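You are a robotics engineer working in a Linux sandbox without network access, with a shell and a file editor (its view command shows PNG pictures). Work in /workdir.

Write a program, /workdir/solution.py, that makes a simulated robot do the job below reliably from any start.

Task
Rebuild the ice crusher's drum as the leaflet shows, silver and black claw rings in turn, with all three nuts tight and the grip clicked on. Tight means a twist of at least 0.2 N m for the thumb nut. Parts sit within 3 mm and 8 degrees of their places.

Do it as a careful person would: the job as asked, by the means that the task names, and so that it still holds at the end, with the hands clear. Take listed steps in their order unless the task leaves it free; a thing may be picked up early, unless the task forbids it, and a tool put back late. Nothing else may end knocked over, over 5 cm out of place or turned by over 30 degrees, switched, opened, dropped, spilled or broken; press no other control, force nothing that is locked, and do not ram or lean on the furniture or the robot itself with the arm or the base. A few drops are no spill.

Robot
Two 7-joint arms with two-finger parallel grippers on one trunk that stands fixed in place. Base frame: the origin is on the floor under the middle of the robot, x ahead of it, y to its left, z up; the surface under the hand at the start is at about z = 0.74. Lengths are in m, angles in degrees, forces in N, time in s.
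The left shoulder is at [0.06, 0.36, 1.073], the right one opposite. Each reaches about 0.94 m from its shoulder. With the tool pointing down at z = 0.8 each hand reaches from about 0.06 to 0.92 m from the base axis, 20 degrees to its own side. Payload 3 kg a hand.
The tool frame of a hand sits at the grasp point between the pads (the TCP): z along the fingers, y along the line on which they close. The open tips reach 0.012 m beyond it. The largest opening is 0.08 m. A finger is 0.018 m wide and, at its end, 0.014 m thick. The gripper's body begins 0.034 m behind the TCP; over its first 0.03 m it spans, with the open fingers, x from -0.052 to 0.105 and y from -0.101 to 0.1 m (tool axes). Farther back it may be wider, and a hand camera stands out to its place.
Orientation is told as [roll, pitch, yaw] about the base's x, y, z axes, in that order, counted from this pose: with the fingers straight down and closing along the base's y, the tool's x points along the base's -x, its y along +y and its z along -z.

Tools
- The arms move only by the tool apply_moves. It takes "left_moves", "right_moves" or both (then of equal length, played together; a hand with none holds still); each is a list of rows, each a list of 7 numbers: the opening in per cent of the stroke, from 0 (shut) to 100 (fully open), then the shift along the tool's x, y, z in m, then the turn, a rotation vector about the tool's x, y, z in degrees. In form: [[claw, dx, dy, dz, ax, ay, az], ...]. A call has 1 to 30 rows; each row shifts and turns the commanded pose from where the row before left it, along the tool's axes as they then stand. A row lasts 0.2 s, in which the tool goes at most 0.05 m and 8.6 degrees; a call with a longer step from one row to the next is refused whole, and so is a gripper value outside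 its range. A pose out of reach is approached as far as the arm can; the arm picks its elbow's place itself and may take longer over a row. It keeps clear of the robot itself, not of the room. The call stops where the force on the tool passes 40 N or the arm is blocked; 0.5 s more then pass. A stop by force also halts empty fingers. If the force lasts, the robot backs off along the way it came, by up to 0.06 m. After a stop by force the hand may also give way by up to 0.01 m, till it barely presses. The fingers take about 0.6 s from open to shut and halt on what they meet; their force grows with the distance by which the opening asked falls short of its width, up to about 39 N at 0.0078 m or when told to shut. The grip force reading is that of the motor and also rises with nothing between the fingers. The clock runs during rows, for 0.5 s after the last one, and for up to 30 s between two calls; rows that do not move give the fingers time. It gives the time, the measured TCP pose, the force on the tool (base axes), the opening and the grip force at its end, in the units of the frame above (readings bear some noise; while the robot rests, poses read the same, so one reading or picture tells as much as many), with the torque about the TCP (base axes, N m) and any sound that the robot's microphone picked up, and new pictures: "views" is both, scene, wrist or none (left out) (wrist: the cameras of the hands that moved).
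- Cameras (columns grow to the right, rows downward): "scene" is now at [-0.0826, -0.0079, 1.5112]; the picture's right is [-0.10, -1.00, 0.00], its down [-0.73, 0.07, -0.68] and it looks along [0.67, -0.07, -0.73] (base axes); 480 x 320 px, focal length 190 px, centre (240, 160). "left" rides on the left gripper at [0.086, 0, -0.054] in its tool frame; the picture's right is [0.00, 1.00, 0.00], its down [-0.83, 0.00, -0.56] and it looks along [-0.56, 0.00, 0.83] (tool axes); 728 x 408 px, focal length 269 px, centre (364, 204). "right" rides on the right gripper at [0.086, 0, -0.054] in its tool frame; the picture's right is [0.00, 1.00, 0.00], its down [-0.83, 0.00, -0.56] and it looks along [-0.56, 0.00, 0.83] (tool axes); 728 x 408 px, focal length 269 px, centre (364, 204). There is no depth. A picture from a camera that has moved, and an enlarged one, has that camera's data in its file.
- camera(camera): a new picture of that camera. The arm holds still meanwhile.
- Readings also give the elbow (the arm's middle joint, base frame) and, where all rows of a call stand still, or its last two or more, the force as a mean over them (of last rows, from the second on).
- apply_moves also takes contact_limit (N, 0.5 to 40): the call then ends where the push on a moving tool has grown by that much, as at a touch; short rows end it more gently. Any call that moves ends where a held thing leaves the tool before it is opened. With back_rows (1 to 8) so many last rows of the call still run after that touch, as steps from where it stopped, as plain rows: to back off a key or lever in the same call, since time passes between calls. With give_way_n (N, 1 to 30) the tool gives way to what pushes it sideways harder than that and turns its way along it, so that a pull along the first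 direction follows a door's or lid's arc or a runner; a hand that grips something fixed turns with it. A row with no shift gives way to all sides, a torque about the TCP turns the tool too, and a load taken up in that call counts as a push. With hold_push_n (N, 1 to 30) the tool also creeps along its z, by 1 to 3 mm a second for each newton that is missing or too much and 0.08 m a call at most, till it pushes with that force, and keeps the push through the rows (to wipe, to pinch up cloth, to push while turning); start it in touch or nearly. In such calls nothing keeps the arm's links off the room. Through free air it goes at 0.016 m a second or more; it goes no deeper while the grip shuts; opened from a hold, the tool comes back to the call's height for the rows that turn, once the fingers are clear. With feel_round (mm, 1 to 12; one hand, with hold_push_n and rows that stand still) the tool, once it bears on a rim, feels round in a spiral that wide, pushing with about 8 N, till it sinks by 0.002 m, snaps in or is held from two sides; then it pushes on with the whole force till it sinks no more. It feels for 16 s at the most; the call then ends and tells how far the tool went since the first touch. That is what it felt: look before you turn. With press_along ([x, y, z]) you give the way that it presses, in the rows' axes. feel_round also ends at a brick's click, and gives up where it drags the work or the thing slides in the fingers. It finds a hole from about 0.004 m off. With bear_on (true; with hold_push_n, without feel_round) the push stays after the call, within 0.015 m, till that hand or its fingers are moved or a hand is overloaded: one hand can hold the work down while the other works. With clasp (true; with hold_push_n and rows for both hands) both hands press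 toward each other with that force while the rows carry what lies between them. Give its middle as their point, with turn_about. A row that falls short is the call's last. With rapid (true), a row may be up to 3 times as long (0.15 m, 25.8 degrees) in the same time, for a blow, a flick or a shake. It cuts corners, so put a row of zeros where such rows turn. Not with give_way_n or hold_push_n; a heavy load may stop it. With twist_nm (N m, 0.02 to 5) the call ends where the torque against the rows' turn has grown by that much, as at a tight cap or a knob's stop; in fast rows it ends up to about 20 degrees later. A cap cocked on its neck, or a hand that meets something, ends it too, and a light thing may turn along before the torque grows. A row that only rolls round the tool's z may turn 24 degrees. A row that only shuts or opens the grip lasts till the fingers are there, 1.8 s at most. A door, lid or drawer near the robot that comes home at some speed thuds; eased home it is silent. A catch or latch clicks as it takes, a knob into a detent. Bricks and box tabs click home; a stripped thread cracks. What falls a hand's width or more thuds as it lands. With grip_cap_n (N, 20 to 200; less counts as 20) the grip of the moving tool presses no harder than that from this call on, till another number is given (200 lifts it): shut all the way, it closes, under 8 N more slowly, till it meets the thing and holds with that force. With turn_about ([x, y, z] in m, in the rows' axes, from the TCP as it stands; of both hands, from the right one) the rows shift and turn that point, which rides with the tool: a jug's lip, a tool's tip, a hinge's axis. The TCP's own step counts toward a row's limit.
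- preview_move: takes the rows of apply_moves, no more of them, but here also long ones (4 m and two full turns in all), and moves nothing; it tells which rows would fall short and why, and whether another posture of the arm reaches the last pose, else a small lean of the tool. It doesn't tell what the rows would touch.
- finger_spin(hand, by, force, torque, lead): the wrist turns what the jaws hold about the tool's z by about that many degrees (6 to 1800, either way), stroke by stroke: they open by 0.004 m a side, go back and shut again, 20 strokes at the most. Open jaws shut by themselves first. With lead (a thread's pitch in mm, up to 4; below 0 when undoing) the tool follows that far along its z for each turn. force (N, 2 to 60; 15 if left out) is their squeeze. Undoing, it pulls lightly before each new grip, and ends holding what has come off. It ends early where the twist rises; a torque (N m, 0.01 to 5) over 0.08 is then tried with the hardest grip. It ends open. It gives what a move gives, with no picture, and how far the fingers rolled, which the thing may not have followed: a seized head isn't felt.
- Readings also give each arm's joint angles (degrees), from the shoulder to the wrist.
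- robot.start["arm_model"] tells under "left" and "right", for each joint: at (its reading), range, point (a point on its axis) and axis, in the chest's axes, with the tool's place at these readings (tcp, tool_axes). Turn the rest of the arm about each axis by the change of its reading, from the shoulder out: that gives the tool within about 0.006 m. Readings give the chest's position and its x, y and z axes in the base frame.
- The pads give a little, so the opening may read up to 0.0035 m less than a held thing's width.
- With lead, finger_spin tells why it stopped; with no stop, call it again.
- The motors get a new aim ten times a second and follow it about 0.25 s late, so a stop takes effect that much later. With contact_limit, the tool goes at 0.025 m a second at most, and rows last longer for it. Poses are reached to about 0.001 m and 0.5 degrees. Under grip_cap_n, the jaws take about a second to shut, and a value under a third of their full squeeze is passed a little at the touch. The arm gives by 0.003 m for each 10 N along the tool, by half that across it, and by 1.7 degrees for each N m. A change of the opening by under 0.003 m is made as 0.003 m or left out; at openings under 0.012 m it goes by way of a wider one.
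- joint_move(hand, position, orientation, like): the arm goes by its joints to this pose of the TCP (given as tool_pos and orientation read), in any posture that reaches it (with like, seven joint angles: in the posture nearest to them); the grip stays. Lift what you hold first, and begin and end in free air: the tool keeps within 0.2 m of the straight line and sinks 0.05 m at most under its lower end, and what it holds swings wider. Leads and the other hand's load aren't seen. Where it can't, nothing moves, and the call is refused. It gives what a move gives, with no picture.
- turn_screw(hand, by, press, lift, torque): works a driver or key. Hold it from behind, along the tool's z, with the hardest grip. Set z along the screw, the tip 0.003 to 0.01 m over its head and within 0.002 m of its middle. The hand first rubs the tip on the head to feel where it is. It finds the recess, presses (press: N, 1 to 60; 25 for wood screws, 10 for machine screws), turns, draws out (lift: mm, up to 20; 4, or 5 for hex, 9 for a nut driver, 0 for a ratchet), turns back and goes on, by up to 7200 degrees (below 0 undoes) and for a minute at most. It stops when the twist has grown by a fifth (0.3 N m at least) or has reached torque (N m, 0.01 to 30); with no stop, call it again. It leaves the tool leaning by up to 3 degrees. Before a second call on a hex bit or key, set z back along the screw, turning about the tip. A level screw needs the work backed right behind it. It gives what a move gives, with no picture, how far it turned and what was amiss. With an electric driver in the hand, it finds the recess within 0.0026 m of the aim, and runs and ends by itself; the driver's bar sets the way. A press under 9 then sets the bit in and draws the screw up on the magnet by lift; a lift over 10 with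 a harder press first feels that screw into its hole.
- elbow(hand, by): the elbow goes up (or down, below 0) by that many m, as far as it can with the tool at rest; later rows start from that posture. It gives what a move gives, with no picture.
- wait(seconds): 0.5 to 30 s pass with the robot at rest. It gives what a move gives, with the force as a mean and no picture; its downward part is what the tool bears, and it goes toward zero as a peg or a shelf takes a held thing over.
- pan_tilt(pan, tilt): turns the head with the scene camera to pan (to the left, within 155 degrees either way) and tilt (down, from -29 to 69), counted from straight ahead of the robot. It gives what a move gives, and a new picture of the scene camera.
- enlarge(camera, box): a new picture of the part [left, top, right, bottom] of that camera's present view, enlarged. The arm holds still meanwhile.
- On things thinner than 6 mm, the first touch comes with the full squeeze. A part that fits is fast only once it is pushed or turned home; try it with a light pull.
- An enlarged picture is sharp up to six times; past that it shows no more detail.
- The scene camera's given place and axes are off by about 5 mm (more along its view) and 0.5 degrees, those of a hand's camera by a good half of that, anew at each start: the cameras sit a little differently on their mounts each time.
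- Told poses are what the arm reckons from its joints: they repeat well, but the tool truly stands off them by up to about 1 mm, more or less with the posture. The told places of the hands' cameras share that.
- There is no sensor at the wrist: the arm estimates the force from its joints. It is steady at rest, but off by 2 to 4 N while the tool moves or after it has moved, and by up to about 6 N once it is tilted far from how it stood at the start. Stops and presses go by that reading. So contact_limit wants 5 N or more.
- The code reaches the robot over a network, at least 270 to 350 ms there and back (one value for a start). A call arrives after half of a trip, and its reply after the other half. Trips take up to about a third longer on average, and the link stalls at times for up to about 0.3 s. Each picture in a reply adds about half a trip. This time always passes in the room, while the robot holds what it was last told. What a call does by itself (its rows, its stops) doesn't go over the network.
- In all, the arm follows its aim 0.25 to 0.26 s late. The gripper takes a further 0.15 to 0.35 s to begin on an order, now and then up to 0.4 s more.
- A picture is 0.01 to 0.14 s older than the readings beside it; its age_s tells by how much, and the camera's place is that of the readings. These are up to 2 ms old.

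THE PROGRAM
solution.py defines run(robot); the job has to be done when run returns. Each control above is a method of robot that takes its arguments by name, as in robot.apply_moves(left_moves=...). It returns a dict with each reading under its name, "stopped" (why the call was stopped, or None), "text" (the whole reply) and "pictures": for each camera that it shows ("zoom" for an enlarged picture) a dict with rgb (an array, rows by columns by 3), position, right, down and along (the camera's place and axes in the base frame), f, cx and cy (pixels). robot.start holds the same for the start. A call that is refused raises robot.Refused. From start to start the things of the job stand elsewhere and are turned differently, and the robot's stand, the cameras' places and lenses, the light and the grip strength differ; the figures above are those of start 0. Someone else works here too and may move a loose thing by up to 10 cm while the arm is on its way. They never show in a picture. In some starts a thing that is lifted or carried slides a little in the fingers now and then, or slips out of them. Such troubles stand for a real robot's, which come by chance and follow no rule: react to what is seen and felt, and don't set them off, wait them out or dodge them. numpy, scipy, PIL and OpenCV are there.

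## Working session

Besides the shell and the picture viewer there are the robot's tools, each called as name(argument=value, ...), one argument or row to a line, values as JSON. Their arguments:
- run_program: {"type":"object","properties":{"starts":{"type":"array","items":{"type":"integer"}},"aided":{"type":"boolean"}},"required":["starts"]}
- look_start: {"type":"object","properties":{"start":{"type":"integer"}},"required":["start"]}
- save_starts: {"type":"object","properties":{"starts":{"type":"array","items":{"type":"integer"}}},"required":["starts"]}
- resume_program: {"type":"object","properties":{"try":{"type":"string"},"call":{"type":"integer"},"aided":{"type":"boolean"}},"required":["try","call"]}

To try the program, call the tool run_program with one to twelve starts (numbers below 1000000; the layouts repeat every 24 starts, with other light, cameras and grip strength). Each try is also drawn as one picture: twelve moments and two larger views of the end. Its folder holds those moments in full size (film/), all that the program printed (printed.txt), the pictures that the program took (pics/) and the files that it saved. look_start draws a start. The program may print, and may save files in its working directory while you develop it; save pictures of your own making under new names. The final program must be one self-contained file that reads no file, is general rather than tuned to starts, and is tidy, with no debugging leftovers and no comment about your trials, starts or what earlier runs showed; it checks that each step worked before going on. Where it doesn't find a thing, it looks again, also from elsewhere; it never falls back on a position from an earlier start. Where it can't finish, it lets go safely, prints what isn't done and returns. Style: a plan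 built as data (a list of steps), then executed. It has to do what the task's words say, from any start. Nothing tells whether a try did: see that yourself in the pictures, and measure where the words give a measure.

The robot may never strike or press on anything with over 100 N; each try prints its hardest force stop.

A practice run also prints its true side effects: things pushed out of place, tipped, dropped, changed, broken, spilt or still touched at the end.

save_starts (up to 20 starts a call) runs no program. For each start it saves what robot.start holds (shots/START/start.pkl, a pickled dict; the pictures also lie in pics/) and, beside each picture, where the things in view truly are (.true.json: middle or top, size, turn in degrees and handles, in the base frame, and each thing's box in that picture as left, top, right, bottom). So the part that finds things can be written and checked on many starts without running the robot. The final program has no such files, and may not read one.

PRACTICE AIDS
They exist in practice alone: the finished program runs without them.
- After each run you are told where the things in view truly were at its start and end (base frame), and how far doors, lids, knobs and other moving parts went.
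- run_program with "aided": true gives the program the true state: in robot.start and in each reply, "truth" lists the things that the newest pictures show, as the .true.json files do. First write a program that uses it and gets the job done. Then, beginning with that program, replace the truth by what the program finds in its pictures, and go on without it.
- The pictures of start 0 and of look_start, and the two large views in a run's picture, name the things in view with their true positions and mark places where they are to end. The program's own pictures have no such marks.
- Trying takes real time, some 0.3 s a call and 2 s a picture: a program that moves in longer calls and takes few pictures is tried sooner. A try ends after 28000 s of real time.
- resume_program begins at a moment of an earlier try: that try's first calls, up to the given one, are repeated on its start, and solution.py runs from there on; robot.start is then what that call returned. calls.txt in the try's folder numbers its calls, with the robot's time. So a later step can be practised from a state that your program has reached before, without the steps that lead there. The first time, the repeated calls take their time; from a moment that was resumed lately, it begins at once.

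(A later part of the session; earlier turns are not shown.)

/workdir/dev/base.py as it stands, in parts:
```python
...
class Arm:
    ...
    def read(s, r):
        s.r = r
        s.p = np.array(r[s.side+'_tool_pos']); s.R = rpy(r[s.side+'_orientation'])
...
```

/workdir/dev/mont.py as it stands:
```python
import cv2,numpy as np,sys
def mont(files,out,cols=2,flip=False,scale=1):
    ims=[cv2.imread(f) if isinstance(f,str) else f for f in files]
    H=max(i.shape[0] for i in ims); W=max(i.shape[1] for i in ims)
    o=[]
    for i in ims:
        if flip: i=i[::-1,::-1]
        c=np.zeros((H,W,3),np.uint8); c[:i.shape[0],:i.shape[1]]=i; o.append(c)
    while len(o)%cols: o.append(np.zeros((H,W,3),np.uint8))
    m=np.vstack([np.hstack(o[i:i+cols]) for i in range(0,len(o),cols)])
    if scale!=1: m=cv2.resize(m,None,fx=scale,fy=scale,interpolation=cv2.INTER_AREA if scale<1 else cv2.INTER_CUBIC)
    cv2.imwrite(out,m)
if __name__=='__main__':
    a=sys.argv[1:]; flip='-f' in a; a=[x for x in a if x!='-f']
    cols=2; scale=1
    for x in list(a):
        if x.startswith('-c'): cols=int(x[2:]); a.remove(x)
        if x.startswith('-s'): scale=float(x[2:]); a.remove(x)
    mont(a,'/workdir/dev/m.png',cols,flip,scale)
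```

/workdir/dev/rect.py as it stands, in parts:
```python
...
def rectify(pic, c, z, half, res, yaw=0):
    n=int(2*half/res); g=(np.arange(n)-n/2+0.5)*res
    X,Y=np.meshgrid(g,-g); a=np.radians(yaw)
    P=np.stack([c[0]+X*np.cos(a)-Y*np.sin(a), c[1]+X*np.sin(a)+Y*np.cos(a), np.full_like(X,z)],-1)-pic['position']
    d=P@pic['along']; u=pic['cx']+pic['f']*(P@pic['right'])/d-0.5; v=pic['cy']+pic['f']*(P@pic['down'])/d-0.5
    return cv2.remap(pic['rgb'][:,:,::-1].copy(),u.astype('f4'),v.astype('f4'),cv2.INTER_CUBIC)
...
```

View /workdir/dev/m.png

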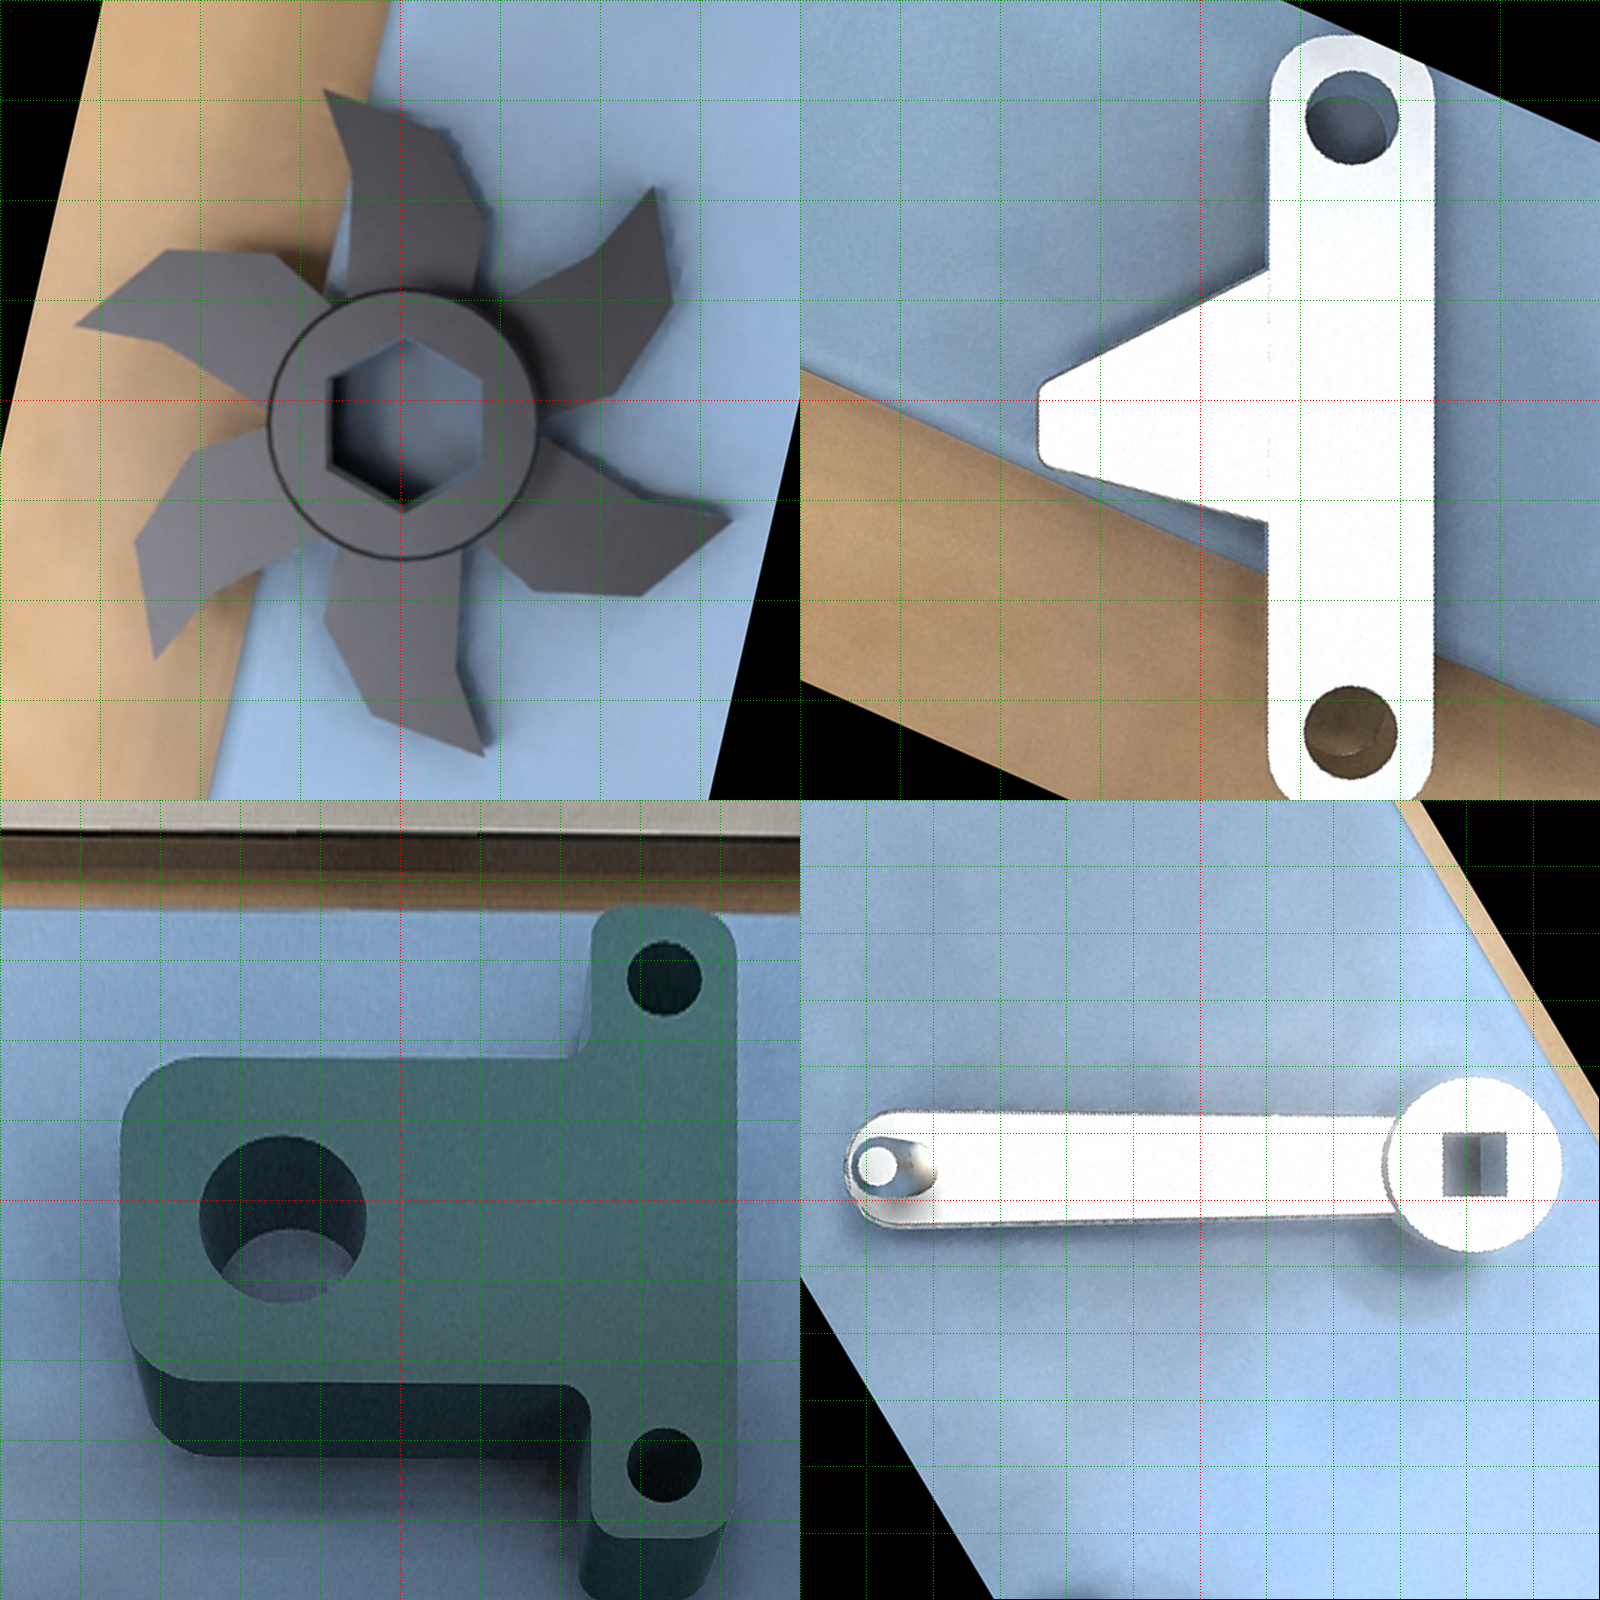

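```bash
mkdir -p /workdir/src; cd /workdir; cat > src/a_geom.py <<'EOF'
import cv2
import numpy as np
from scipy.optimize import least_squares
from scipy.spatial.transform import Rotation

MM = 0.001
UP = np.array([0.0, 0.0, 1.0])


# ---------------------------------------------------------------- poses

def unit(v):
    v = np.asarray(v, float)
    return v / np.maximum(np.linalg.norm(v, axis=-1, keepdims=True), 1e-12)


def pose(rot=None, at=(0, 0, 0)):
    T = np.eye(4)
    if rot is not None:
        T[:3, :3] = rot
    T[:3, 3] = at
    return T


def shift(x=0.0, y=0.0, z=0.0):
    return pose(at=(x, y, z))


def turn(axis, degrees):
    return pose(Rotation.from_euler(axis, degrees, degrees=True).as_matrix())


def inv(T):
    return pose(T[:3, :3].T, -T[:3, :3].T @ T[:3, 3])


def put(T, points):
    return np.asarray(points, float) @ T[:3, :3].T + T[:3, 3]


def rotvec(R):
    return Rotation.from_matrix(R[:3, :3]).as_rotvec()


def nudged(T, step):
    """T shifted by step[:3] and turned by step[3:] about its own origin, in the outer axes."""
    return pose(Rotation.from_rotvec(step[3:6]).as_matrix() @ T[:3, :3], T[:3, 3] + step[:3])


def gap(T, S):
    """The step that takes S to T."""
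    return np.r_[T[:3, 3] - S[:3, 3], rotvec(T[:3, :3] @ S[:3, :3].T)]


def apart(T, S):
    """Distance in m and angle in degrees between two poses."""
    step = gap(T, S)
    return np.linalg.norm(step[:3]), np.degrees(np.linalg.norm(step[3:]))


def angle(a, b):
    return np.degrees(np.arccos(np.clip(unit(a) @ unit(b), -1, 1)))


def heading(v):
    return np.degrees(np.arctan2(v[1], v[0]))


def wrap(degrees, period=360.0):
    return (degrees + period / 2) % period - period / 2


def spread(shift_mm, tilt, spin=None, rise_mm=None):
    """Standard deviations of a pose, from mm and degrees."""
    rise_mm = shift_mm if rise_mm is None else rise_mm
    spin = tilt if spin is None else spin
    return np.r_[np.array([shift_mm, shift_mm, rise_mm]) * MM, np.radians([tilt, tilt, spin])]


# ---------------------------------------------------------------- shapes (drawn in mm)

def ngon(radius, sides=40, phase=0.0, at=(0, 0)):
    a = np.radians(phase + np.arange(sides) * 360.0 / sides)
    return np.c_[np.cos(a), np.sin(a)] * radius + at


def rounded(corners):
    """Outline through corners (x, y, radius), counter-clockwise."""
    corners, points = np.array(corners, float), []
    for before, here, after in zip(np.roll(corners, 1, 0), corners, np.roll(corners, -1, 0)):
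        a, b, radius = unit(before[:2] - here[:2]), unit(after[:2] - here[:2]), here[2]
        if radius == 0:
            points.append(here[:2])
            continue
        half = np.arccos(a @ b) / 2
        centre = here[:2] + unit(a + b) * radius / np.sin(half)
        first, last = (heading(here[:2] + d * radius / np.tan(half) - centre) for d in (a, b))
        arc = np.radians(first + np.linspace(0, 1, 8) * wrap(last - first))
        points += list(centre + radius * np.c_[np.cos(arc), np.sin(arc)])
    return np.array(points)


def box(x0, x1, y0, y1, radius=0):
    return rounded([(x1, y0, radius), (x1, y1, radius), (x0, y1, radius), (x0, y0, radius)])


def prism(outline, z0, z1):
    return [(z0, np.array(outline, float)), (z1, np.array(outline, float))]


def lathe(profile, sides=40, phase=0.0, at=(0, 0)):
    return [(z, ngon(radius, sides, phase, at)) for z, radius in profile]


class Shape:
    """A rigid part: lofted solids less lofted holes. It knows its edges and what it fills."""

    def __init__(self, solids, holes=(), cell=0.4, spacing=0.8, blank=()):
        self.cell = cell * MM
        corners = np.vstack([np.c_[o, np.full(len(o), z)] for s in [*solids, *blank] for z, o in s]) * MM
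        self.low, self.high = corners.min(0), corners.max(0)
        self.middle = (self.low + self.high) / 2
        self.radius = np.linalg.norm(corners - self.middle, axis=1).max()
        self.origin = self.low - 2 * self.cell
        self.grid = np.zeros(np.ceil((self.high - self.origin) / self.cell).astype(int)[::-1] + 3, np.uint8)
        for lofts, value in ((solids, 1), (blank, 1), (holes, 0)):
            for loft in lofts:
                self._paint(loft, value)
        rows = np.vstack([self._edges(s, 1, spacing) for s in solids] + [self._edges(h, -1, spacing) for h in holes])
        points, normals = rows[:, :3] * MM, rows[:, 6:12].reshape(-1, 2, 3)
        outside = ~self.fills(points + unit(normals.sum(1)) * 1.8 * self.cell)
        rows = rows[outside]
        self.points, self.tangents = rows[:, :3] * MM, rows[:, 3:6]
        self.sides = rows[:, 6:12].reshape(-1, 2, 3)
        self.sharp = (self.sides[:, 0] * self.sides[:, 1]).sum(1) < np.cos(np.radians(22))
        self.core = self.grid.copy()
        for axis in range(3):
            self.core &= np.roll(self.grid, 1, axis) & np.roll(self.grid, -1, axis)

    def _paint(self, loft, value):
        for k in range(len(self.grid)):
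            z = (self.origin[2] + k * self.cell) / MM
            for (z0, a), (z1, b) in zip(loft, loft[1:]):
                if z0 <= z <= z1 and z1 > z0:
                    outline = ((a + (b - a) * (z - z0) / (z1 - z0)) * MM - self.origin[:2]) / self.cell
                    cv2.fillPoly(self.grid[k], [np.round(outline * 16).astype(np.int32)], value, shift=4)

    @staticmethod
    def _edges(loft, sign, spacing):
        """Rows of point, tangent and the normals of the two faces that meet there."""
        levels = np.array([np.c_[o, np.full(len(o), z)] for z, o in loft])
        ahead = np.roll(levels, -1, 1)
        faces = sign * unit(np.cross(ahead[:-1] - levels[:-1], levels[1:] - levels[:-1]))
        cap = np.broadcast_to(UP, levels[:1].shape)
        bands = np.concatenate([-cap, faces, cap])
        starts, ends, left, right = (np.vstack([a.reshape(-1, 3), b.reshape(-1, 3)]) for a, b in (
            (levels, levels[:-1]), (ahead, levels[1:]), (bands[:-1], faces), (bands[1:], np.roll(faces, 1, 1))))
        counts = np.maximum(1, np.round(np.linalg.norm(ends - starts, axis=1) / spacing)).astype(int)
        edge = np.repeat(np.arange(len(counts)), counts)
        along = np.concatenate([(np.arange(n) + 0.5) / n for n in counts])[:, None]
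        run = (ends - starts)[edge]
        return np.c_[starts[edge] + along * run, unit(run), left[edge], right[edge]]

    def fills(self, points, grid=None):
        grid = self.grid if grid is None else grid
        index = np.rint((points - self.origin) / self.cell).astype(np.int32)
        index = np.clip(index, 0, np.array(grid.shape[::-1]) - 1)
        return grid[index[..., 2], index[..., 1], index[..., 0]] > 0

    def hides(self, points, eye):
        """Which of the points this shape hides from the eye; all in its own frame."""
        rays = unit(eye - points)
        safe = np.where(np.abs(rays) < 1e-9, 1e-9, rays)
        a, b = (self.low - points) / safe, (self.high - points) / safe
        near, far = np.maximum(np.minimum(a, b).max(1), self.cell), np.maximum(a, b).min(1)
        hidden, hit = np.zeros(len(points), bool), far > near
        if hit.any():
            steps = int(min(110, (far - near)[hit].max() / self.cell / 1.5 + 2))
            depth = near[hit, None] + (far - near)[hit, None] * np.linspace(0, 1, steps)
            hidden[hit] = self.fills(points[hit, None] + rays[hit, None] * depth[..., None], self.core).any(1)
        return hidden

    def outline(self, eye):
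        """Indices of the edge points that show from the eye."""
        facing = (self.sides * unit(eye - self.points)[:, None]).sum(2)
        front = facing > 0
        shown = np.flatnonzero((front[:, 0] != front[:, 1]) | (self.sharp & front.all(1)))
        return shown[~self.hides(self.points[shown], eye)]
EOF
cat > src/b_vision.py <<'EOF'


# ---------------------------------------------------------------- pictures and edge fitting

class View:
    """A picture with its camera's pose, and the known things (shape, pose) that may block it."""

    def __init__(self, picture, mount=np.eye(4), blocks=()):
        axes = np.stack([picture["right"], picture["down"], picture["along"]], 1)
        self.told = pose(Rotation.from_matrix(axes).as_matrix(), picture["position"])
        self.camera = self.told @ mount
        self.f, self.centre = picture["f"], np.array([picture["cx"], picture["cy"]]) - 0.5
        self.rgb = np.ascontiguousarray(picture["rgb"])
        self.size = np.array(self.rgb.shape[1::-1])
        self.blocks = list(blocks)
        self.tones = np.sqrt(self.rgb.astype(np.float32) + 8) * 16
        self.smooth = {}

    @property
    def eye(self):
        return self.camera[:3, 3]

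    def project(self, points):
        local = put(inv(self.camera), points)
        return local[..., :2] / np.maximum(local[..., 2:], 1e-3) * self.f + self.centre

    def within(self, pixels, margin=3):
        return ((pixels >= margin) & (pixels < self.size - margin)).all(-1)

    def blocked(self, points, blocks=()):
        hidden = np.zeros(len(points), bool)
        for shape, T in [*self.blocks, *blocks]:
            back = inv(T)
            hidden |= shape.hides(put(back, points), put(back, self.eye))
        return hidden

    def sample(self, pixels, blur=0.0, image=None):
        if image is None:
            if blur not in self.smooth:
                self.smooth[blur] = cv2.GaussianBlur(self.tones, (0, 0), blur) if blur else self.tones
            image = self.smooth[blur]
        flat = pixels.reshape(len(pixels), -1, 2).astype(np.float32)
        values = cv2.remap(image, flat, None, cv2.INTER_LINEAR, borderMode=cv2.BORDER_REPLICATE)
        return values.reshape(*pixels.shape[:-1], -1)


class Edges:
    """The edge points of a posed shape in one view, each with the picture's edges found across it."""

    def __init__(self, shape, T, view, reach, blocks=(), most=500):
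        index = shape.outline(put(inv(T), view.eye))
        self.whole = max(len(index), 1)
        index = index[view.within(view.project(put(T, shape.points[index])))]
        stride = max(1.0, len(index) / most)
        index = index[np.arange(0, len(index) - 0.5, stride).astype(int)]
        index = index[~view.blocked(put(T, shape.points[index]), blocks)]
        points, tangents = put(T, shape.points[index]), shape.tangents[index] @ T[:3, :3].T
        pixels = view.project(points)
        run = (view.project(points + tangents * 0.1 * MM) - pixels) / (0.1 * MM)
        self.scale = view.f / np.linalg.norm(put(T, shape.middle) - view.eye)
        keep = np.linalg.norm(run, axis=1) > 0.25 * self.scale
        self.view, self.index, self.points = view, index[keep], shape.points[index[keep]]
        self.seen = len(self.index) * stride / self.whole
        self.pixels, along = pixels[keep], unit(run[keep])
        self.normals = along[:, ::-1] * [1, -1]
        self.found = self._search(along, max(reach * self.scale, 2.0)) if keep.any() else np.zeros((0, 1))

    def _search(self, along, reach):
        step = max(0.5, reach / 20)
        across = np.arange(-np.ceil(reach / step) - 3, np.ceil(reach / step) + 3.5) * step
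        lengthwise = np.array([-1.0, -0.5, 0.0, 0.5, 1.0]) * np.clip(0.5 * MM * self.scale, 1.0, 4.0)
        spots = (self.pixels[:, None, None] + self.normals[:, None, None] * across[None, :, None, None]
                 + along[:, None, None] * lengthwise[None, None, :, None])
        strips = self.view.sample(spots, 0.7 if step < 0.9 else 1.3)
        lines = strips.mean(2)
        slope = np.linalg.norm(lines[:, 2:] - lines[:, :-2], axis=2) / (2 * step)
        askew = np.linalg.norm(strips[:, 1:-1, 3:].mean(2) - strips[:, 1:-1, :2].mean(2), axis=2) / (1.5 * lengthwise[-1])
        a, b, c = slope[:, :-2], slope[:, 1:-1], slope[:, 2:]
        width = 2 * int(3 / step) + 1
        nearby = cv2.dilate(b, np.ones((1, width), np.uint8))
        peak = (b >= a) & (b > c) & (b > 1.6) & (b > 0.5 * nearby) & (b > 1.5 * askew[:, 1:-1])
        where = across[2:-2] + step * 0.5 * (a - c) / np.minimum(a - 2 * b + c, -1e-6)
        order = np.argsort(-np.where(peak, b, 0), axis=1)[:, :4]
        take = lambda values: np.take_along_axis(values, order, 1)
        self.strength = take(b)
        return np.where(take(peak), take(where), 1e4)

    def misses(self, T):
        """Distance (px) to the nearest edge found, its weight, and its derivative by the pose."""
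        view, points = self.view, put(T, self.points)
        local = put(inv(view.camera), points)
        depth = np.maximum(local[:, 2:], 1e-3)
        moved = ((local[:, :2] / depth * view.f + view.centre - self.pixels) * self.normals).sum(1)
        misses = self.found - moved[:, None]
        rows, best = np.arange(len(points)), np.abs(misses).argmin(1)
        slope = np.c_[self.normals, -(self.normals * local[:, :2] / depth).sum(1)] * view.f / depth
        slope = slope @ view.camera[:3, :3].T
        weight = np.clip(self.strength[rows, best] / 6.0, 0.2, 1.0) if len(rows) else np.zeros(0)
        return misses[rows, best], weight, np.c_[slope, np.cross(points - T[:3, 3], slope)]


class Fit:
    """A shape's pose fitted to views. score is the share of its shown edges that the pictures bear out."""

    def __init__(self, shape, start, views, doubt, reaches=(3.0, 1.5, 0.7, 0.4), blocks=(), prior=None, most=500):
        self.shape, self.pose, self.views = shape, start.copy(), views
        prior = start if prior is None else prior
        pull = np.diag(1 / np.asarray(doubt) ** 2) if np.ndim(doubt) == 1 else np.linalg.inv(doubt)
        self.information = pull
        for reach in reaches:
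            self.edges = [Edges(shape, self.pose, view, reach * MM, blocks, most) for view in views]
            for shrink in (1.0, 0.8, 0.6, 0.5, 0.4):
                matrix, push = pull.copy(), pull @ gap(prior, self.pose)
                for edges in self.edges:
                    miss, weight, slope = edges.misses(self.pose)
                    band = max(reach * MM * edges.scale * shrink, 1.2)
                    weight = weight * np.clip(1 - (miss / band) ** 2, 0, 1) ** 2 / (band * 0.6) ** 2
                    weight *= min(1.0, 150 / max(len(miss), 1))
                    matrix += slope.T @ (slope * weight[:, None])
                    push += slope.T @ (weight * miss)
                self.pose = nudged(self.pose, np.linalg.solve(matrix, push))
                self.information = matrix
        hits = [np.abs(e.misses(self.pose)[0]) < max(1.0, 0.22 * MM * e.scale) for e in self.edges]
        self.score = sum(h.sum() for h in hits) / max(sum(len(h) for h in hits), 30)
        self.seen = max(e.seen for e in self.edges)
EOF
cat > src/c_parts_dev.py <<'EOF'
def base_shape(p, **k):
    rod = [(0, p['rr']), (p['rz'] - p['rc'], p['rr']), (p['rz'], p['rt'])]
    c = p['bc']
    slab = [(-p['bh'], box(p['x0'], p['x1'], -p['y1'], p['y1'], 1.5)), (0, box(p['x0'], p['x1'], -p['y1'], p['y1'], 1.5))]
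    h = p['hex'] / np.sqrt(3)
    return Shape([slab, lathe([(0, h), (p['hz'] - p['hc'], h), (p['hz'], p['ht'] / np.sqrt(3))], 6, 30),
                  lathe([(p['hz'], p['jr']), (p['jz'] - 1, p['jr']), (p['jz'], p['jr'] - 1)]),
                  lathe([(p['jz'], p['sq'] / np.sqrt(2)), (p['sz'], p['sq'] / np.sqrt(2))], 4, 45),
                  lathe([(p['sz'], p['tr']), (p['tz'] - p['rc'], p['tr']), (p['tz'], p['rt'])]),
                  lathe(rod, at=(p['rx'], p['ry'])), lathe(rod, at=(p['rx'], -p['ry']))], cell=0.6, **k)
BASE_P = dict(rr=4, rz=108, rc=1.5, rt=2.8, bc=1, bh=16, x0=-50, x1=68, y1=47, hex=14.5, hz=84, hc=1, ht=12.5, jr=6.2, jz=106, sq=8.5, sz=122, tr=4, tz=137, rx=47, ry=30)
EOF
cat > dev/lib.py <<'EOF'
import pickle,sys,glob,time
sys.path.insert(0,'/workdir/dev')
for f in ('a_geom','b_vision','c_parts_dev'): exec(open(f'/workdir/src/{f}.py').read())
from mont import mont
np.set_printoptions(precision=2,suppress=True,linewidth=170)
def L(run,n): return pickle.load(open(glob.glob(f'/workdir/runs/{run:03d}_*/{n}.pkl')[0],'rb'))
def overlay(view, items, up=1, crop=True, blocks=()):
    im=cv2.resize(view.rgb[:,:,::-1],None,fx=up,fy=up,interpolation=cv2.INTER_CUBIC); allp=[]
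    for shape,T in items:
        e=Edges(shape,T,view,0.0004,blocks,most=3000); m=e.misses(T)[0]
        for p,k in zip(e.pixels,m):
            cv2.circle(im,tuple(np.round(((p+0.5)*up-0.5)*16).astype(int)),12,(0,255,0) if abs(k)<max(1,0.00022*e.scale) else (0,0,255),-1,cv2.LINE_AA,4)
        allp.append(e.pixels)
    if crop and len(np.vstack(allp)):
        a=np.vstack(allp); lo=np.maximum(a.min(0)*up-20,0).astype(int); hi=(a.max(0)*up+20).astype(int); im=im[lo[1]:hi[1],lo[0]:hi[0]]
    return im
def tri(views,pix):
    A=np.zeros((3,3)); b=np.zeros(3)
    for v,p in zip(views,pix):
        d=unit(v.camera[:3,:3]@np.r_[(np.array(p)-v.centre)/v.f,1]); M=np.eye(3)-np.outer(d,d); A+=M; b+=M@v.eye
    return np.linalg.solve(A,b)
def show(T): return np.r_[T[:3,3]*1000, Rotation.from_matrix(T[:3,:3]).as_euler('xyz',degrees=True)]
EOF
cat > dev/t1.py <<'EOF'
from lib import *
# SIFT bundle adjustment of the mount from the wide/zoom views
pics=[L(6,f'R_z{i}') for i in range(9)]+[L(6,f'R_w{i}') for i in range(9)]
V=[View(p) for p in pics]
def pix(i,x,y):  # montage coordinates -> picture
    return (727-(x-(i%3)*546)/0.75, 407-(y-(i//3)*306)/0.75)
tips={'shaft':{1:(855,95),2:(1396,66),3:(314,435),4:(821,414),5:(1338,402),7:(785,740),8:(1350,756),0:(314,69)},
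'rodfar':{1:(926,95),2:(1461,95),3:(395,407),4:(911,491),5:(1361,524),7:(676,812),8:(1220,748),6:(197,807)},
'rodnear':{1:(940,179),2:(1477,137),3:(402,515),4:(814,543),5:(1255,489),7:(678,669),8:(1289,620),6:(146,731)},
'c1':{1:(776,163),3:(222,441),7:(887,828)},'c2':{1:(938,163),3:(394,441),7:(677,828)},'c3':{1:(768,281),3:(219,577),7:(887,663)}}
for k,d in tips.items(): print(k,1000*tri([V[i] for i in d],[pix(i,*d[i]) for i in d]))
t=time.time(); s=base_shape(BASE_P); print(time.time()-t, len(s.points))
EOF
cd dev; python3 t1.py
```

```text
shaft [708.62 -37.33 899.95]
rodfar [739.28 -84.7  866.67]
rodnear [677.81 -84.29 866.29]
c1 [759.65  19.21 757.86]
c2 [ 760.05 -112.88  755.7 ]
c3 [658.27  18.79 758.78]
0.05397391319274902 15612
```

```bash
cd /workdir; cat >> dev/lib.py <<'EOF'
_Shape=Shape
class Shape(_Shape):
    def __init__(s, solids, holes=(), cell=0.4, spacing=0.8, blank=(), raw=False):
        rows = np.vstack([s._edges(x, 1, spacing) for x in solids] + [s._edges(h, -1, spacing) for h in holes])
        s.raw = rows[:,:3]*MM
        if raw: return
        super().__init__(solids,holes,cell,spacing,blank)
        s.mask = ~s.fills(s.raw + unit(rows[:,6:12].reshape(-1,2,3).sum(1))*1.8*s.cell)
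def refine(make, p, free, objs, mount_free=False, mount=np.eye(4), reaches=(2,1.5,1,0.7,0.5,0.4,0.3,0.3), kin=0.4, psig=2.0, doubt=None, fixed_pose=False):
    """objs: list of [T, [pics]]. Each view has its own small pose slack."""
    p={k:v+0.0013*(i%7+1) if k in free else v for i,(k,v) in enumerate(p.items())}; p0=dict(p); nf=len(free)
    allv=[(i,View(pic)) for i,o in enumerate(objs) for pic in o[1]]
    slack=np.zeros((len(allv),6)); mount=mount.copy(); N=nf+6+6*len(objs)+6*len(allv)
    ks=spread(kin,0.12*kin)
    for reach in reaches:
      for rep in range(2):
        sh=make(p); D=[]
        for k in free:
            for dl in (1e-5,-1e-5):
                r=make({**p,k:p[k]+dl},raw=True).raw
                if len(r)==len(sh.raw): break
            D.append(((r-sh.raw)/dl)[sh.mask])
        H=np.zeros((N,N)); g=np.zeros(N); sc=[]
        for j,(i,v) in enumerate(allv):
            v.camera=nudged(v.told@mount,slack[j]); T=objs[i][0]
            e=Edges(sh,T,v,reach*MM,most=1500); m,w,J=e.misses(T); band=max(reach*MM*e.scale*(1 if rep==0 else 0.6),1.2)
            sc.append((np.abs(m)<1).mean())
            w=w*np.clip(1-(m/band)**2,0,1)**2/(0.6*band)**2
            A=np.zeros((len(m),N))
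            for k in range(nf): A[:,k]=(J[:,:3]*(D[k][e.index]@T[:3,:3].T)).sum(1)
            Jc=-np.c_[J[:,:3],np.cross(put(T,e.points)-v.eye,J[:,:3])]; Rc=v.camera[:3,:3]
            A[:,nf:nf+6]=np.c_[Jc[:,:3]@Rc,Jc[:,3:]@Rc]
            A[:,nf+6+6*i:nf+12+6*i]=J; o=nf+6+6*len(objs)+6*j; A[:,o:o+6]=Jc
            H+=A.T@(A*w[:,None]); g+=A.T@(w*m)
            H[o:o+6,o:o+6]+=np.diag(1/ks**2); g[o:o+6]-=slack[j]/ks**2
        for k in range(nf): H[k,k]+=1/psig**2; g[k]+=(p0[free[k]]-p[free[k]])/psig**2
        H[nf:nf+6,nf:nf+6]+=np.diag(1/(spread(3,0.4) if mount_free else spread(1e-4,1e-5))**2)
        for i in range(len(objs)): H[nf+6+6*i:nf+12+6*i,nf+6+6*i:nf+12+6*i]+=np.diag(1/(spread(5,5) if doubt is None else doubt)**2)
        x=np.linalg.solve(H,g)
        for k in range(nf): p[free[k]]+=x[k]
        mount=mount@nudged(np.eye(4),x[nf:nf+6])
        for i in range(len(objs)): objs[i][0]=nudged(objs[i][0],x[nf+6+6*i:nf+12+6*i])
        slack+=x[nf+6+6*len(objs):].reshape(-1,6)
    C=np.sqrt(np.diag(np.linalg.inv(H)))
    print(', '.join(f'{k}={p[k]:.2f}({C[i]:.2f})' for i,k in enumerate(free))); print('mount',show(mount),'score',np.array(sc))
    for o in objs: print('pose',show(o[0]))
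    for j,(i,v) in enumerate(allv): v.camera=nudged(v.told@mount,slack[j])
    return p,mount,allv,slack
EOF
cat > dev/t2.py <<'EOF'
from lib import *
pics=[L(6,f'R_z{i}') for i in range(9)]+[L(6,f'Rt_z{i}') for i in range(5)]
p=dict(BASE_P,x0=-56,x1=75,y1=50,tz=141,rz=107.5,sz=126,jz=108,bh=12)
T=pose(turn('z',-90)[:3,:3],(0.7086,-0.0373,0.759))
objs=[[T,pics]]
p,mount,allv,slack=refine(base_shape,p,['x0','x1','y1','tz','rz','rx','ry'],objs,True,reaches=(4,3,2,1.5,1),kin=0.8)
p,mount,allv,slack=refine(base_shape,p,[k for k in p if k not in('bc',)],objs,True,mount,reaches=(2,1.5,1,0.7,0.5,0.4))
print(np.c_[slack[:,:3]*1000,np.degrees(slack[:,3:])])
pickle.dump((p,mount,objs[0][0]),open('base0.pkl','wb'))
sh=base_shape(p)
mont([overlay(allv[j][1],[(sh,objs[0][0])],2,False)[:, 300:1100] for j in (1,2,10,13)],'m.png')
EOF
cd dev; time python3 t2.py
```

```text
x0=-55.61(0.04), x1=73.93(0.07), y1=49.89(0.04), tz=138.53(0.07), rz=105.58(0.07), rx=45.78(0.04), ry=30.10(0.03)
mount [ 3.76 -0.01  2.39 -0.18 -0.46  0.24] score [0.43 0.6  0.52 0.48 0.63 0.73 0.53 0.6  0.4  0.68 0.42 0.6  0.51 0.19]
pose [709.07 -37.55 763.18  -0.01   0.06 -90.48]
rr=4.00(0.01), rz=106.30(0.28), rc=1.68(0.03), rt=3.04(0.01), bh=11.06(0.07), x0=-55.09(0.14), x1=75.43(0.19), y1=49.49(0.13), hex=14.21(0.04), hz=84.22(0.22), hc=2.01(0.05), ht=11.66(0.05), jr=6.06(0.02), jz=108.26(0.28), sq=8.40(0.03), sz=126.18(0.33), tr=4.01(0.01), tz=138.34(0.36), rx=46.69(0.12), ry=30.24(0.08)
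mount [ 3.56  0.72  2.64 -0.17 -0.27 -0.21] score [0.26 0.62 0.63 0.67 0.71 0.73 0.72 0.7  0.6  0.72 0.49 0.77 0.6  0.64]
pose [708.71 -37.11 765.12   0.22   0.03 -90.11]
[[-0.58 -0.6  -0.27 -0.04 -0.04 -0.02]
 [-0.24  0.12  0.7  -0.07  0.03  0.02]
 [-0.66 -0.03 -0.24 -0.06 -0.09  0.02]
 [-0.33  0.63  1.77 -0.11  0.1  -0.05]
 [-0.    0.25 -0.87 -0.01  0.02 -0.09]
 [ 0.26  0.11 -0.88  0.05  0.07  0.14]
 [-0.54 -0.11 -1.11  0.04  0.06  0.04]
 [ 0.11 -0.95  0.15  0.12  0.03  0.01]
 [ 0.17 -0.17 -1.35  0.07 -0.06 -0.1 ]
 [ 0.04  0.4   0.74 -0.09 -0.04 -0.07]
 [ 0.49  0.67  1.6  -0.08 -0.07  0.11]
 [ 0.06 -0.12 -0.39  0.03 -0.01  0.02]
 [ 0.89 -0.3  -0.18  0.04  0.   -0.02]
 [ 0.33  0.1   0.32 -0.02 -0.03 -0.04]]
real	0m11.436s
user	0m20.580s
sys	0m0.442s
```

View /workdir/dev/m.png

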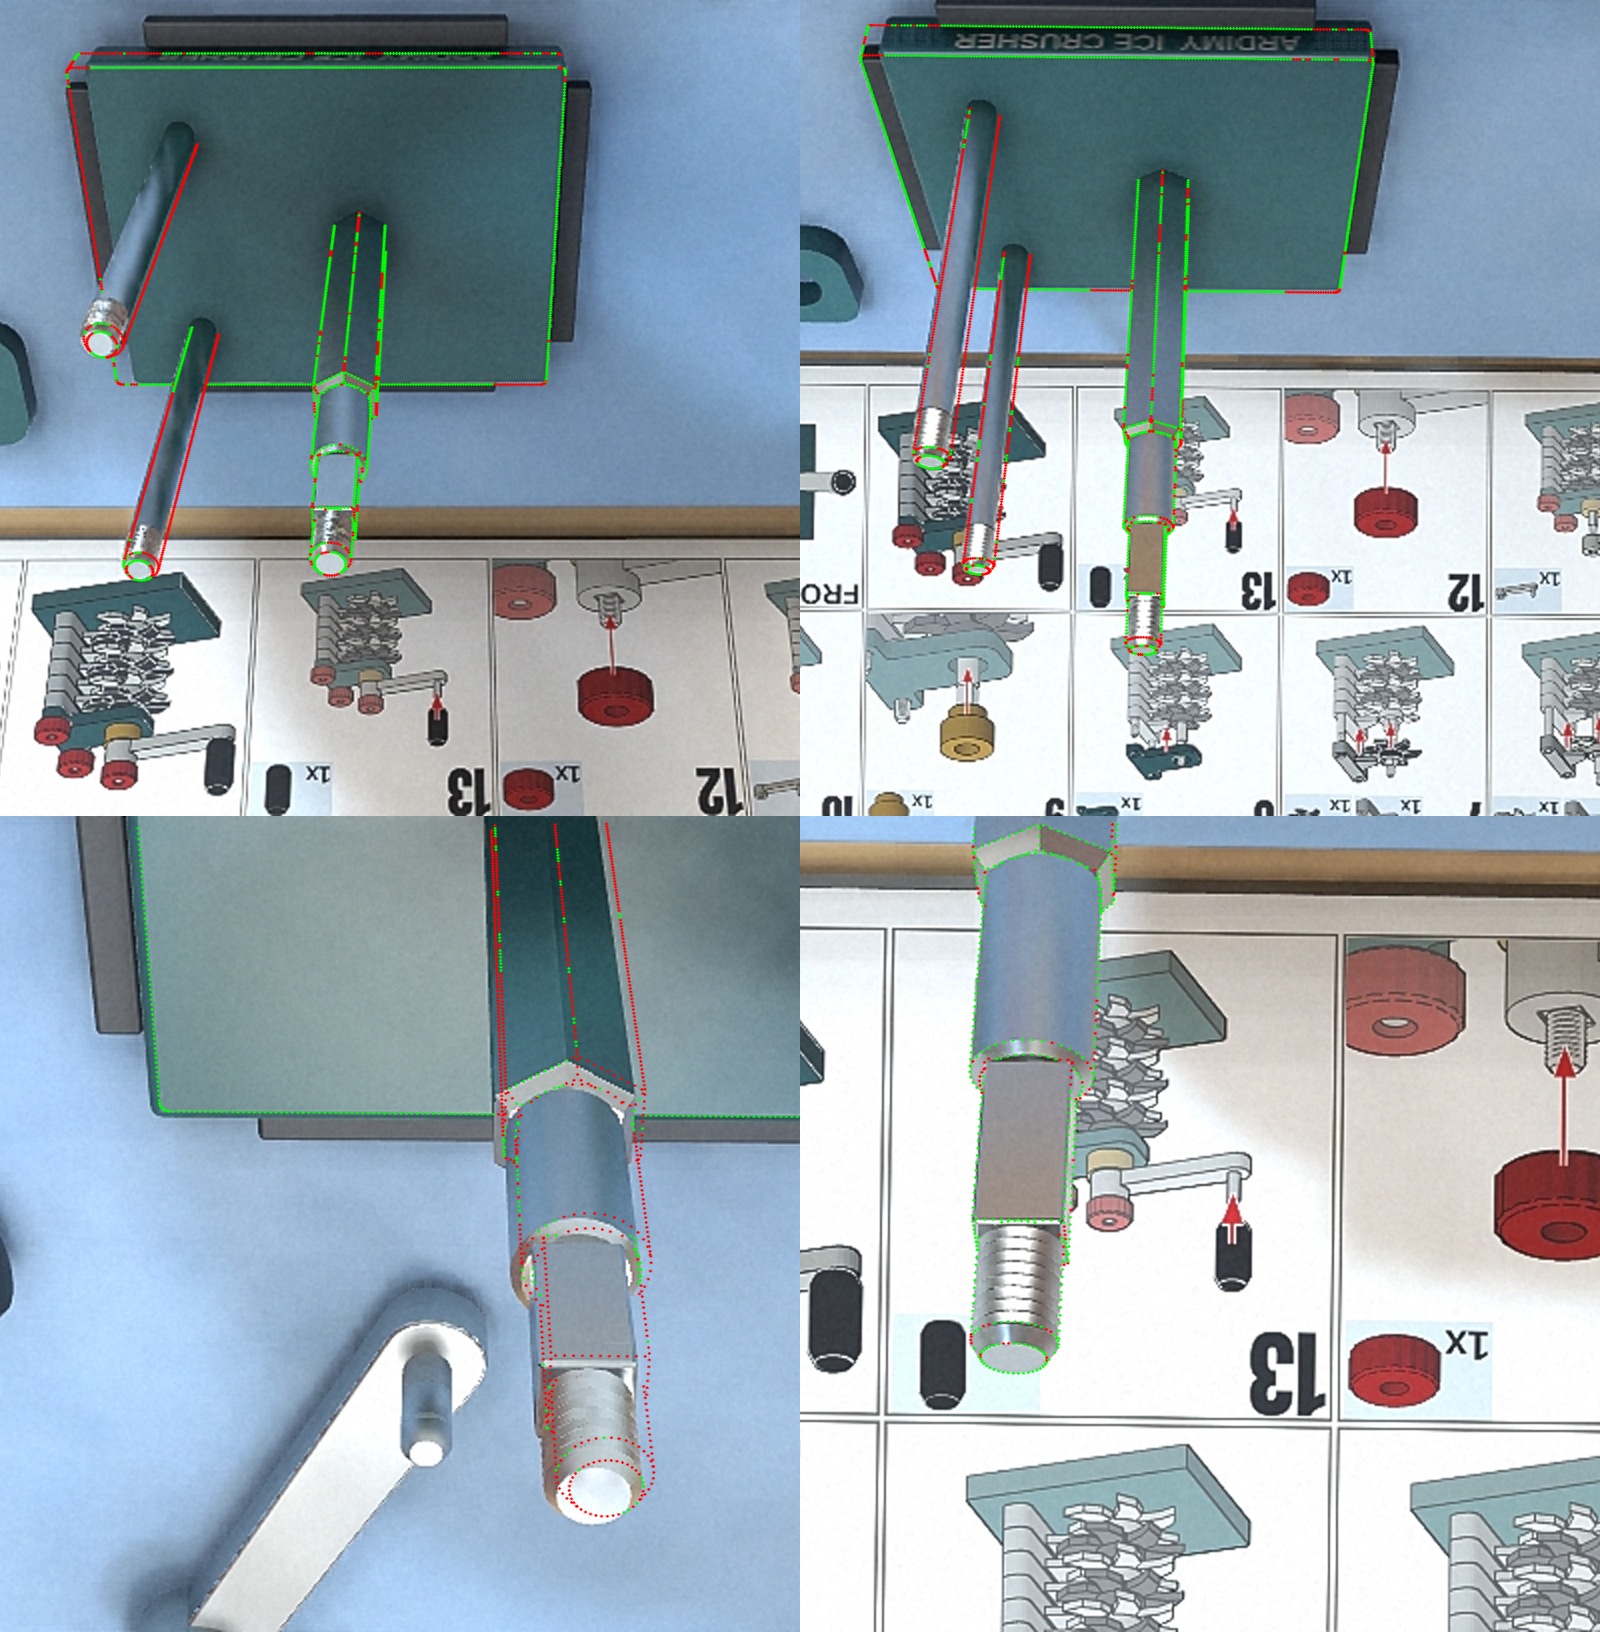

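```bash
cd /workdir; python3 - <<'EOF'
import re
p='src/a_geom.py'; s=open(p).read()
s=s.replace("self.core &= np.roll(self.grid, 1, axis) & np.roll(self.grid, -1, axis)","self.core = self.core & np.roll(self.core, 1, axis) & np.roll(self.core, -1, axis)")
s=s.replace("self.core = self.grid.copy()","self.core = self.grid")
s=s.replace("return shown[~self.hides(self.points[shown], eye)]","return shown[~self.hides(self.points[shown] + unit(self.sides[shown].sum(1)) * self.cell / 2, eye)]")
open(p,'w').write(s)
p='src/c_parts_dev.py'; s=open(p).read()
s=s.replace("(0, box(p['x0'], p['x1'], -p['y1'], p['y1'], 1.5))]","(-c, box(p['x0'], p['x1'], -p['y1'], p['y1'], 1.5)), (0, box(p['x0']+c, p['x1']-c, c-p['y1'], p['y1']-c, 1.5))]")
open(p,'w').write(s)
EOF
cat > dev/t2.py <<'EOF'
from lib import *
pics=[L(6,f'R_z{i}') for i in range(9)]+[L(6,f'Rt_z{i}') for i in range(5)]
p,mount,T=pickle.load(open('base0.pkl','rb'))
p.update(x0=-56,x1=70,y1=50,bh=12,rx=47,ry=30)
T=pose(turn('z',-90)[:3,:3],(0.7087,-0.0371,0.764))
objs=[[T,pics]]
p,mount,allv,slack=refine(base_shape,p,['x0','x1','y1','tz','rz','rx','ry'],objs,True,mount,reaches=(3,2,1.5,1),kin=0.8,doubt=spread(5,0.01,5))
p,mount,allv,slack=refine(base_shape,p,[k for k in p if k not in('bh',)],objs,True,mount,reaches=(2,1.5,1,0.7,0.5,0.4),kin=0.8,doubt=spread(5,0.01,5))
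print(np.c_[slack[:,:3]*1000,np.degrees(slack[:,3:])])
pickle.dump((p,mount,objs[0][0]),open('base1.pkl','wb'))
sh=base_shape(p)
mont([overlay(allv[j][1],[(sh,objs[0][0])],1.5,False)[:, 200:850] for j in (1,0,10,13)],'m.png')
EOF
cd dev; time python3 t2.py
```

```text
x0=-55.44(0.03), x1=70.72(0.04), y1=50.15(0.03), tz=138.29(0.04), rz=105.95(0.04), rx=47.52(0.03), ry=30.35(0.02)
mount [ 4.1   1.25  1.36 -0.15 -0.28 -0.15] score [0.76 0.76 0.77 0.76 0.76 0.8  0.81 0.68 0.63 0.65 0.77 0.76 0.78 0.83]
pose [707.58 -36.58 766.16   0.09   0.02 -90.11]
rr=3.92(0.01), rz=104.00(0.35), rc=1.66(0.03), rt=2.96(0.01), bc=0.02(0.01), x0=-54.02(0.18), x1=68.63(0.23), y1=48.83(0.16), hex=13.84(0.05), hz=82.85(0.28), hc=1.96(0.04), ht=11.37(0.05), jr=5.92(0.02), jz=106.19(0.35), sq=8.16(0.03), sz=123.71(0.41), tr=3.94(0.02), tz=135.46(0.45), rx=46.33(0.15), ry=29.57(0.10)
mount [ 3.65  1.06  8.15 -0.18 -0.2  -0.23] score [0.81 0.86 0.84 0.84 0.79 0.78 0.78 0.84 0.81 0.94 0.83 0.86 0.88 0.83]
pose [708.08 -36.11 767.58   0.1    0.04 -90.01]
[[-0.16 -0.69 -0.06  0.02  0.01  0.13]
 [ 0.52 -0.04 -0.3  -0.04  0.08  0.05]
 [ 0.54 -0.24 -0.64 -0.01 -0.15  0.05]
 [ 0.33  0.18  0.19 -0.01  0.19 -0.02]
 [-0.2   0.36 -0.67  0.03 -0.04 -0.03]
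 [-0.29  0.1  -0.91  0.1   0.04 -0.02]
 [ 0.48  0.04 -0.43  0.03  0.21 -0.07]
 [-0.77  0.23 -0.47 -0.07 -0.15 -0.05]
 [ 0.47 -0.24  1.04  0.11  0.12  0.02]
 [-0.38  0.37  0.77 -0.08 -0.12 -0.01]
 [ 0.27  0.2   0.6  -0.04 -0.02 -0.01]
 [-0.36 -0.6   0.29  0.12 -0.05 -0.01]
 [-0.36  0.07  0.4  -0.03  0.05 -0.01]
 [-0.1   0.23  0.2  -0.02  0.03 -0.04]]
real	0m13.003s
user	0m23.025s
sys	0m0.578s
```

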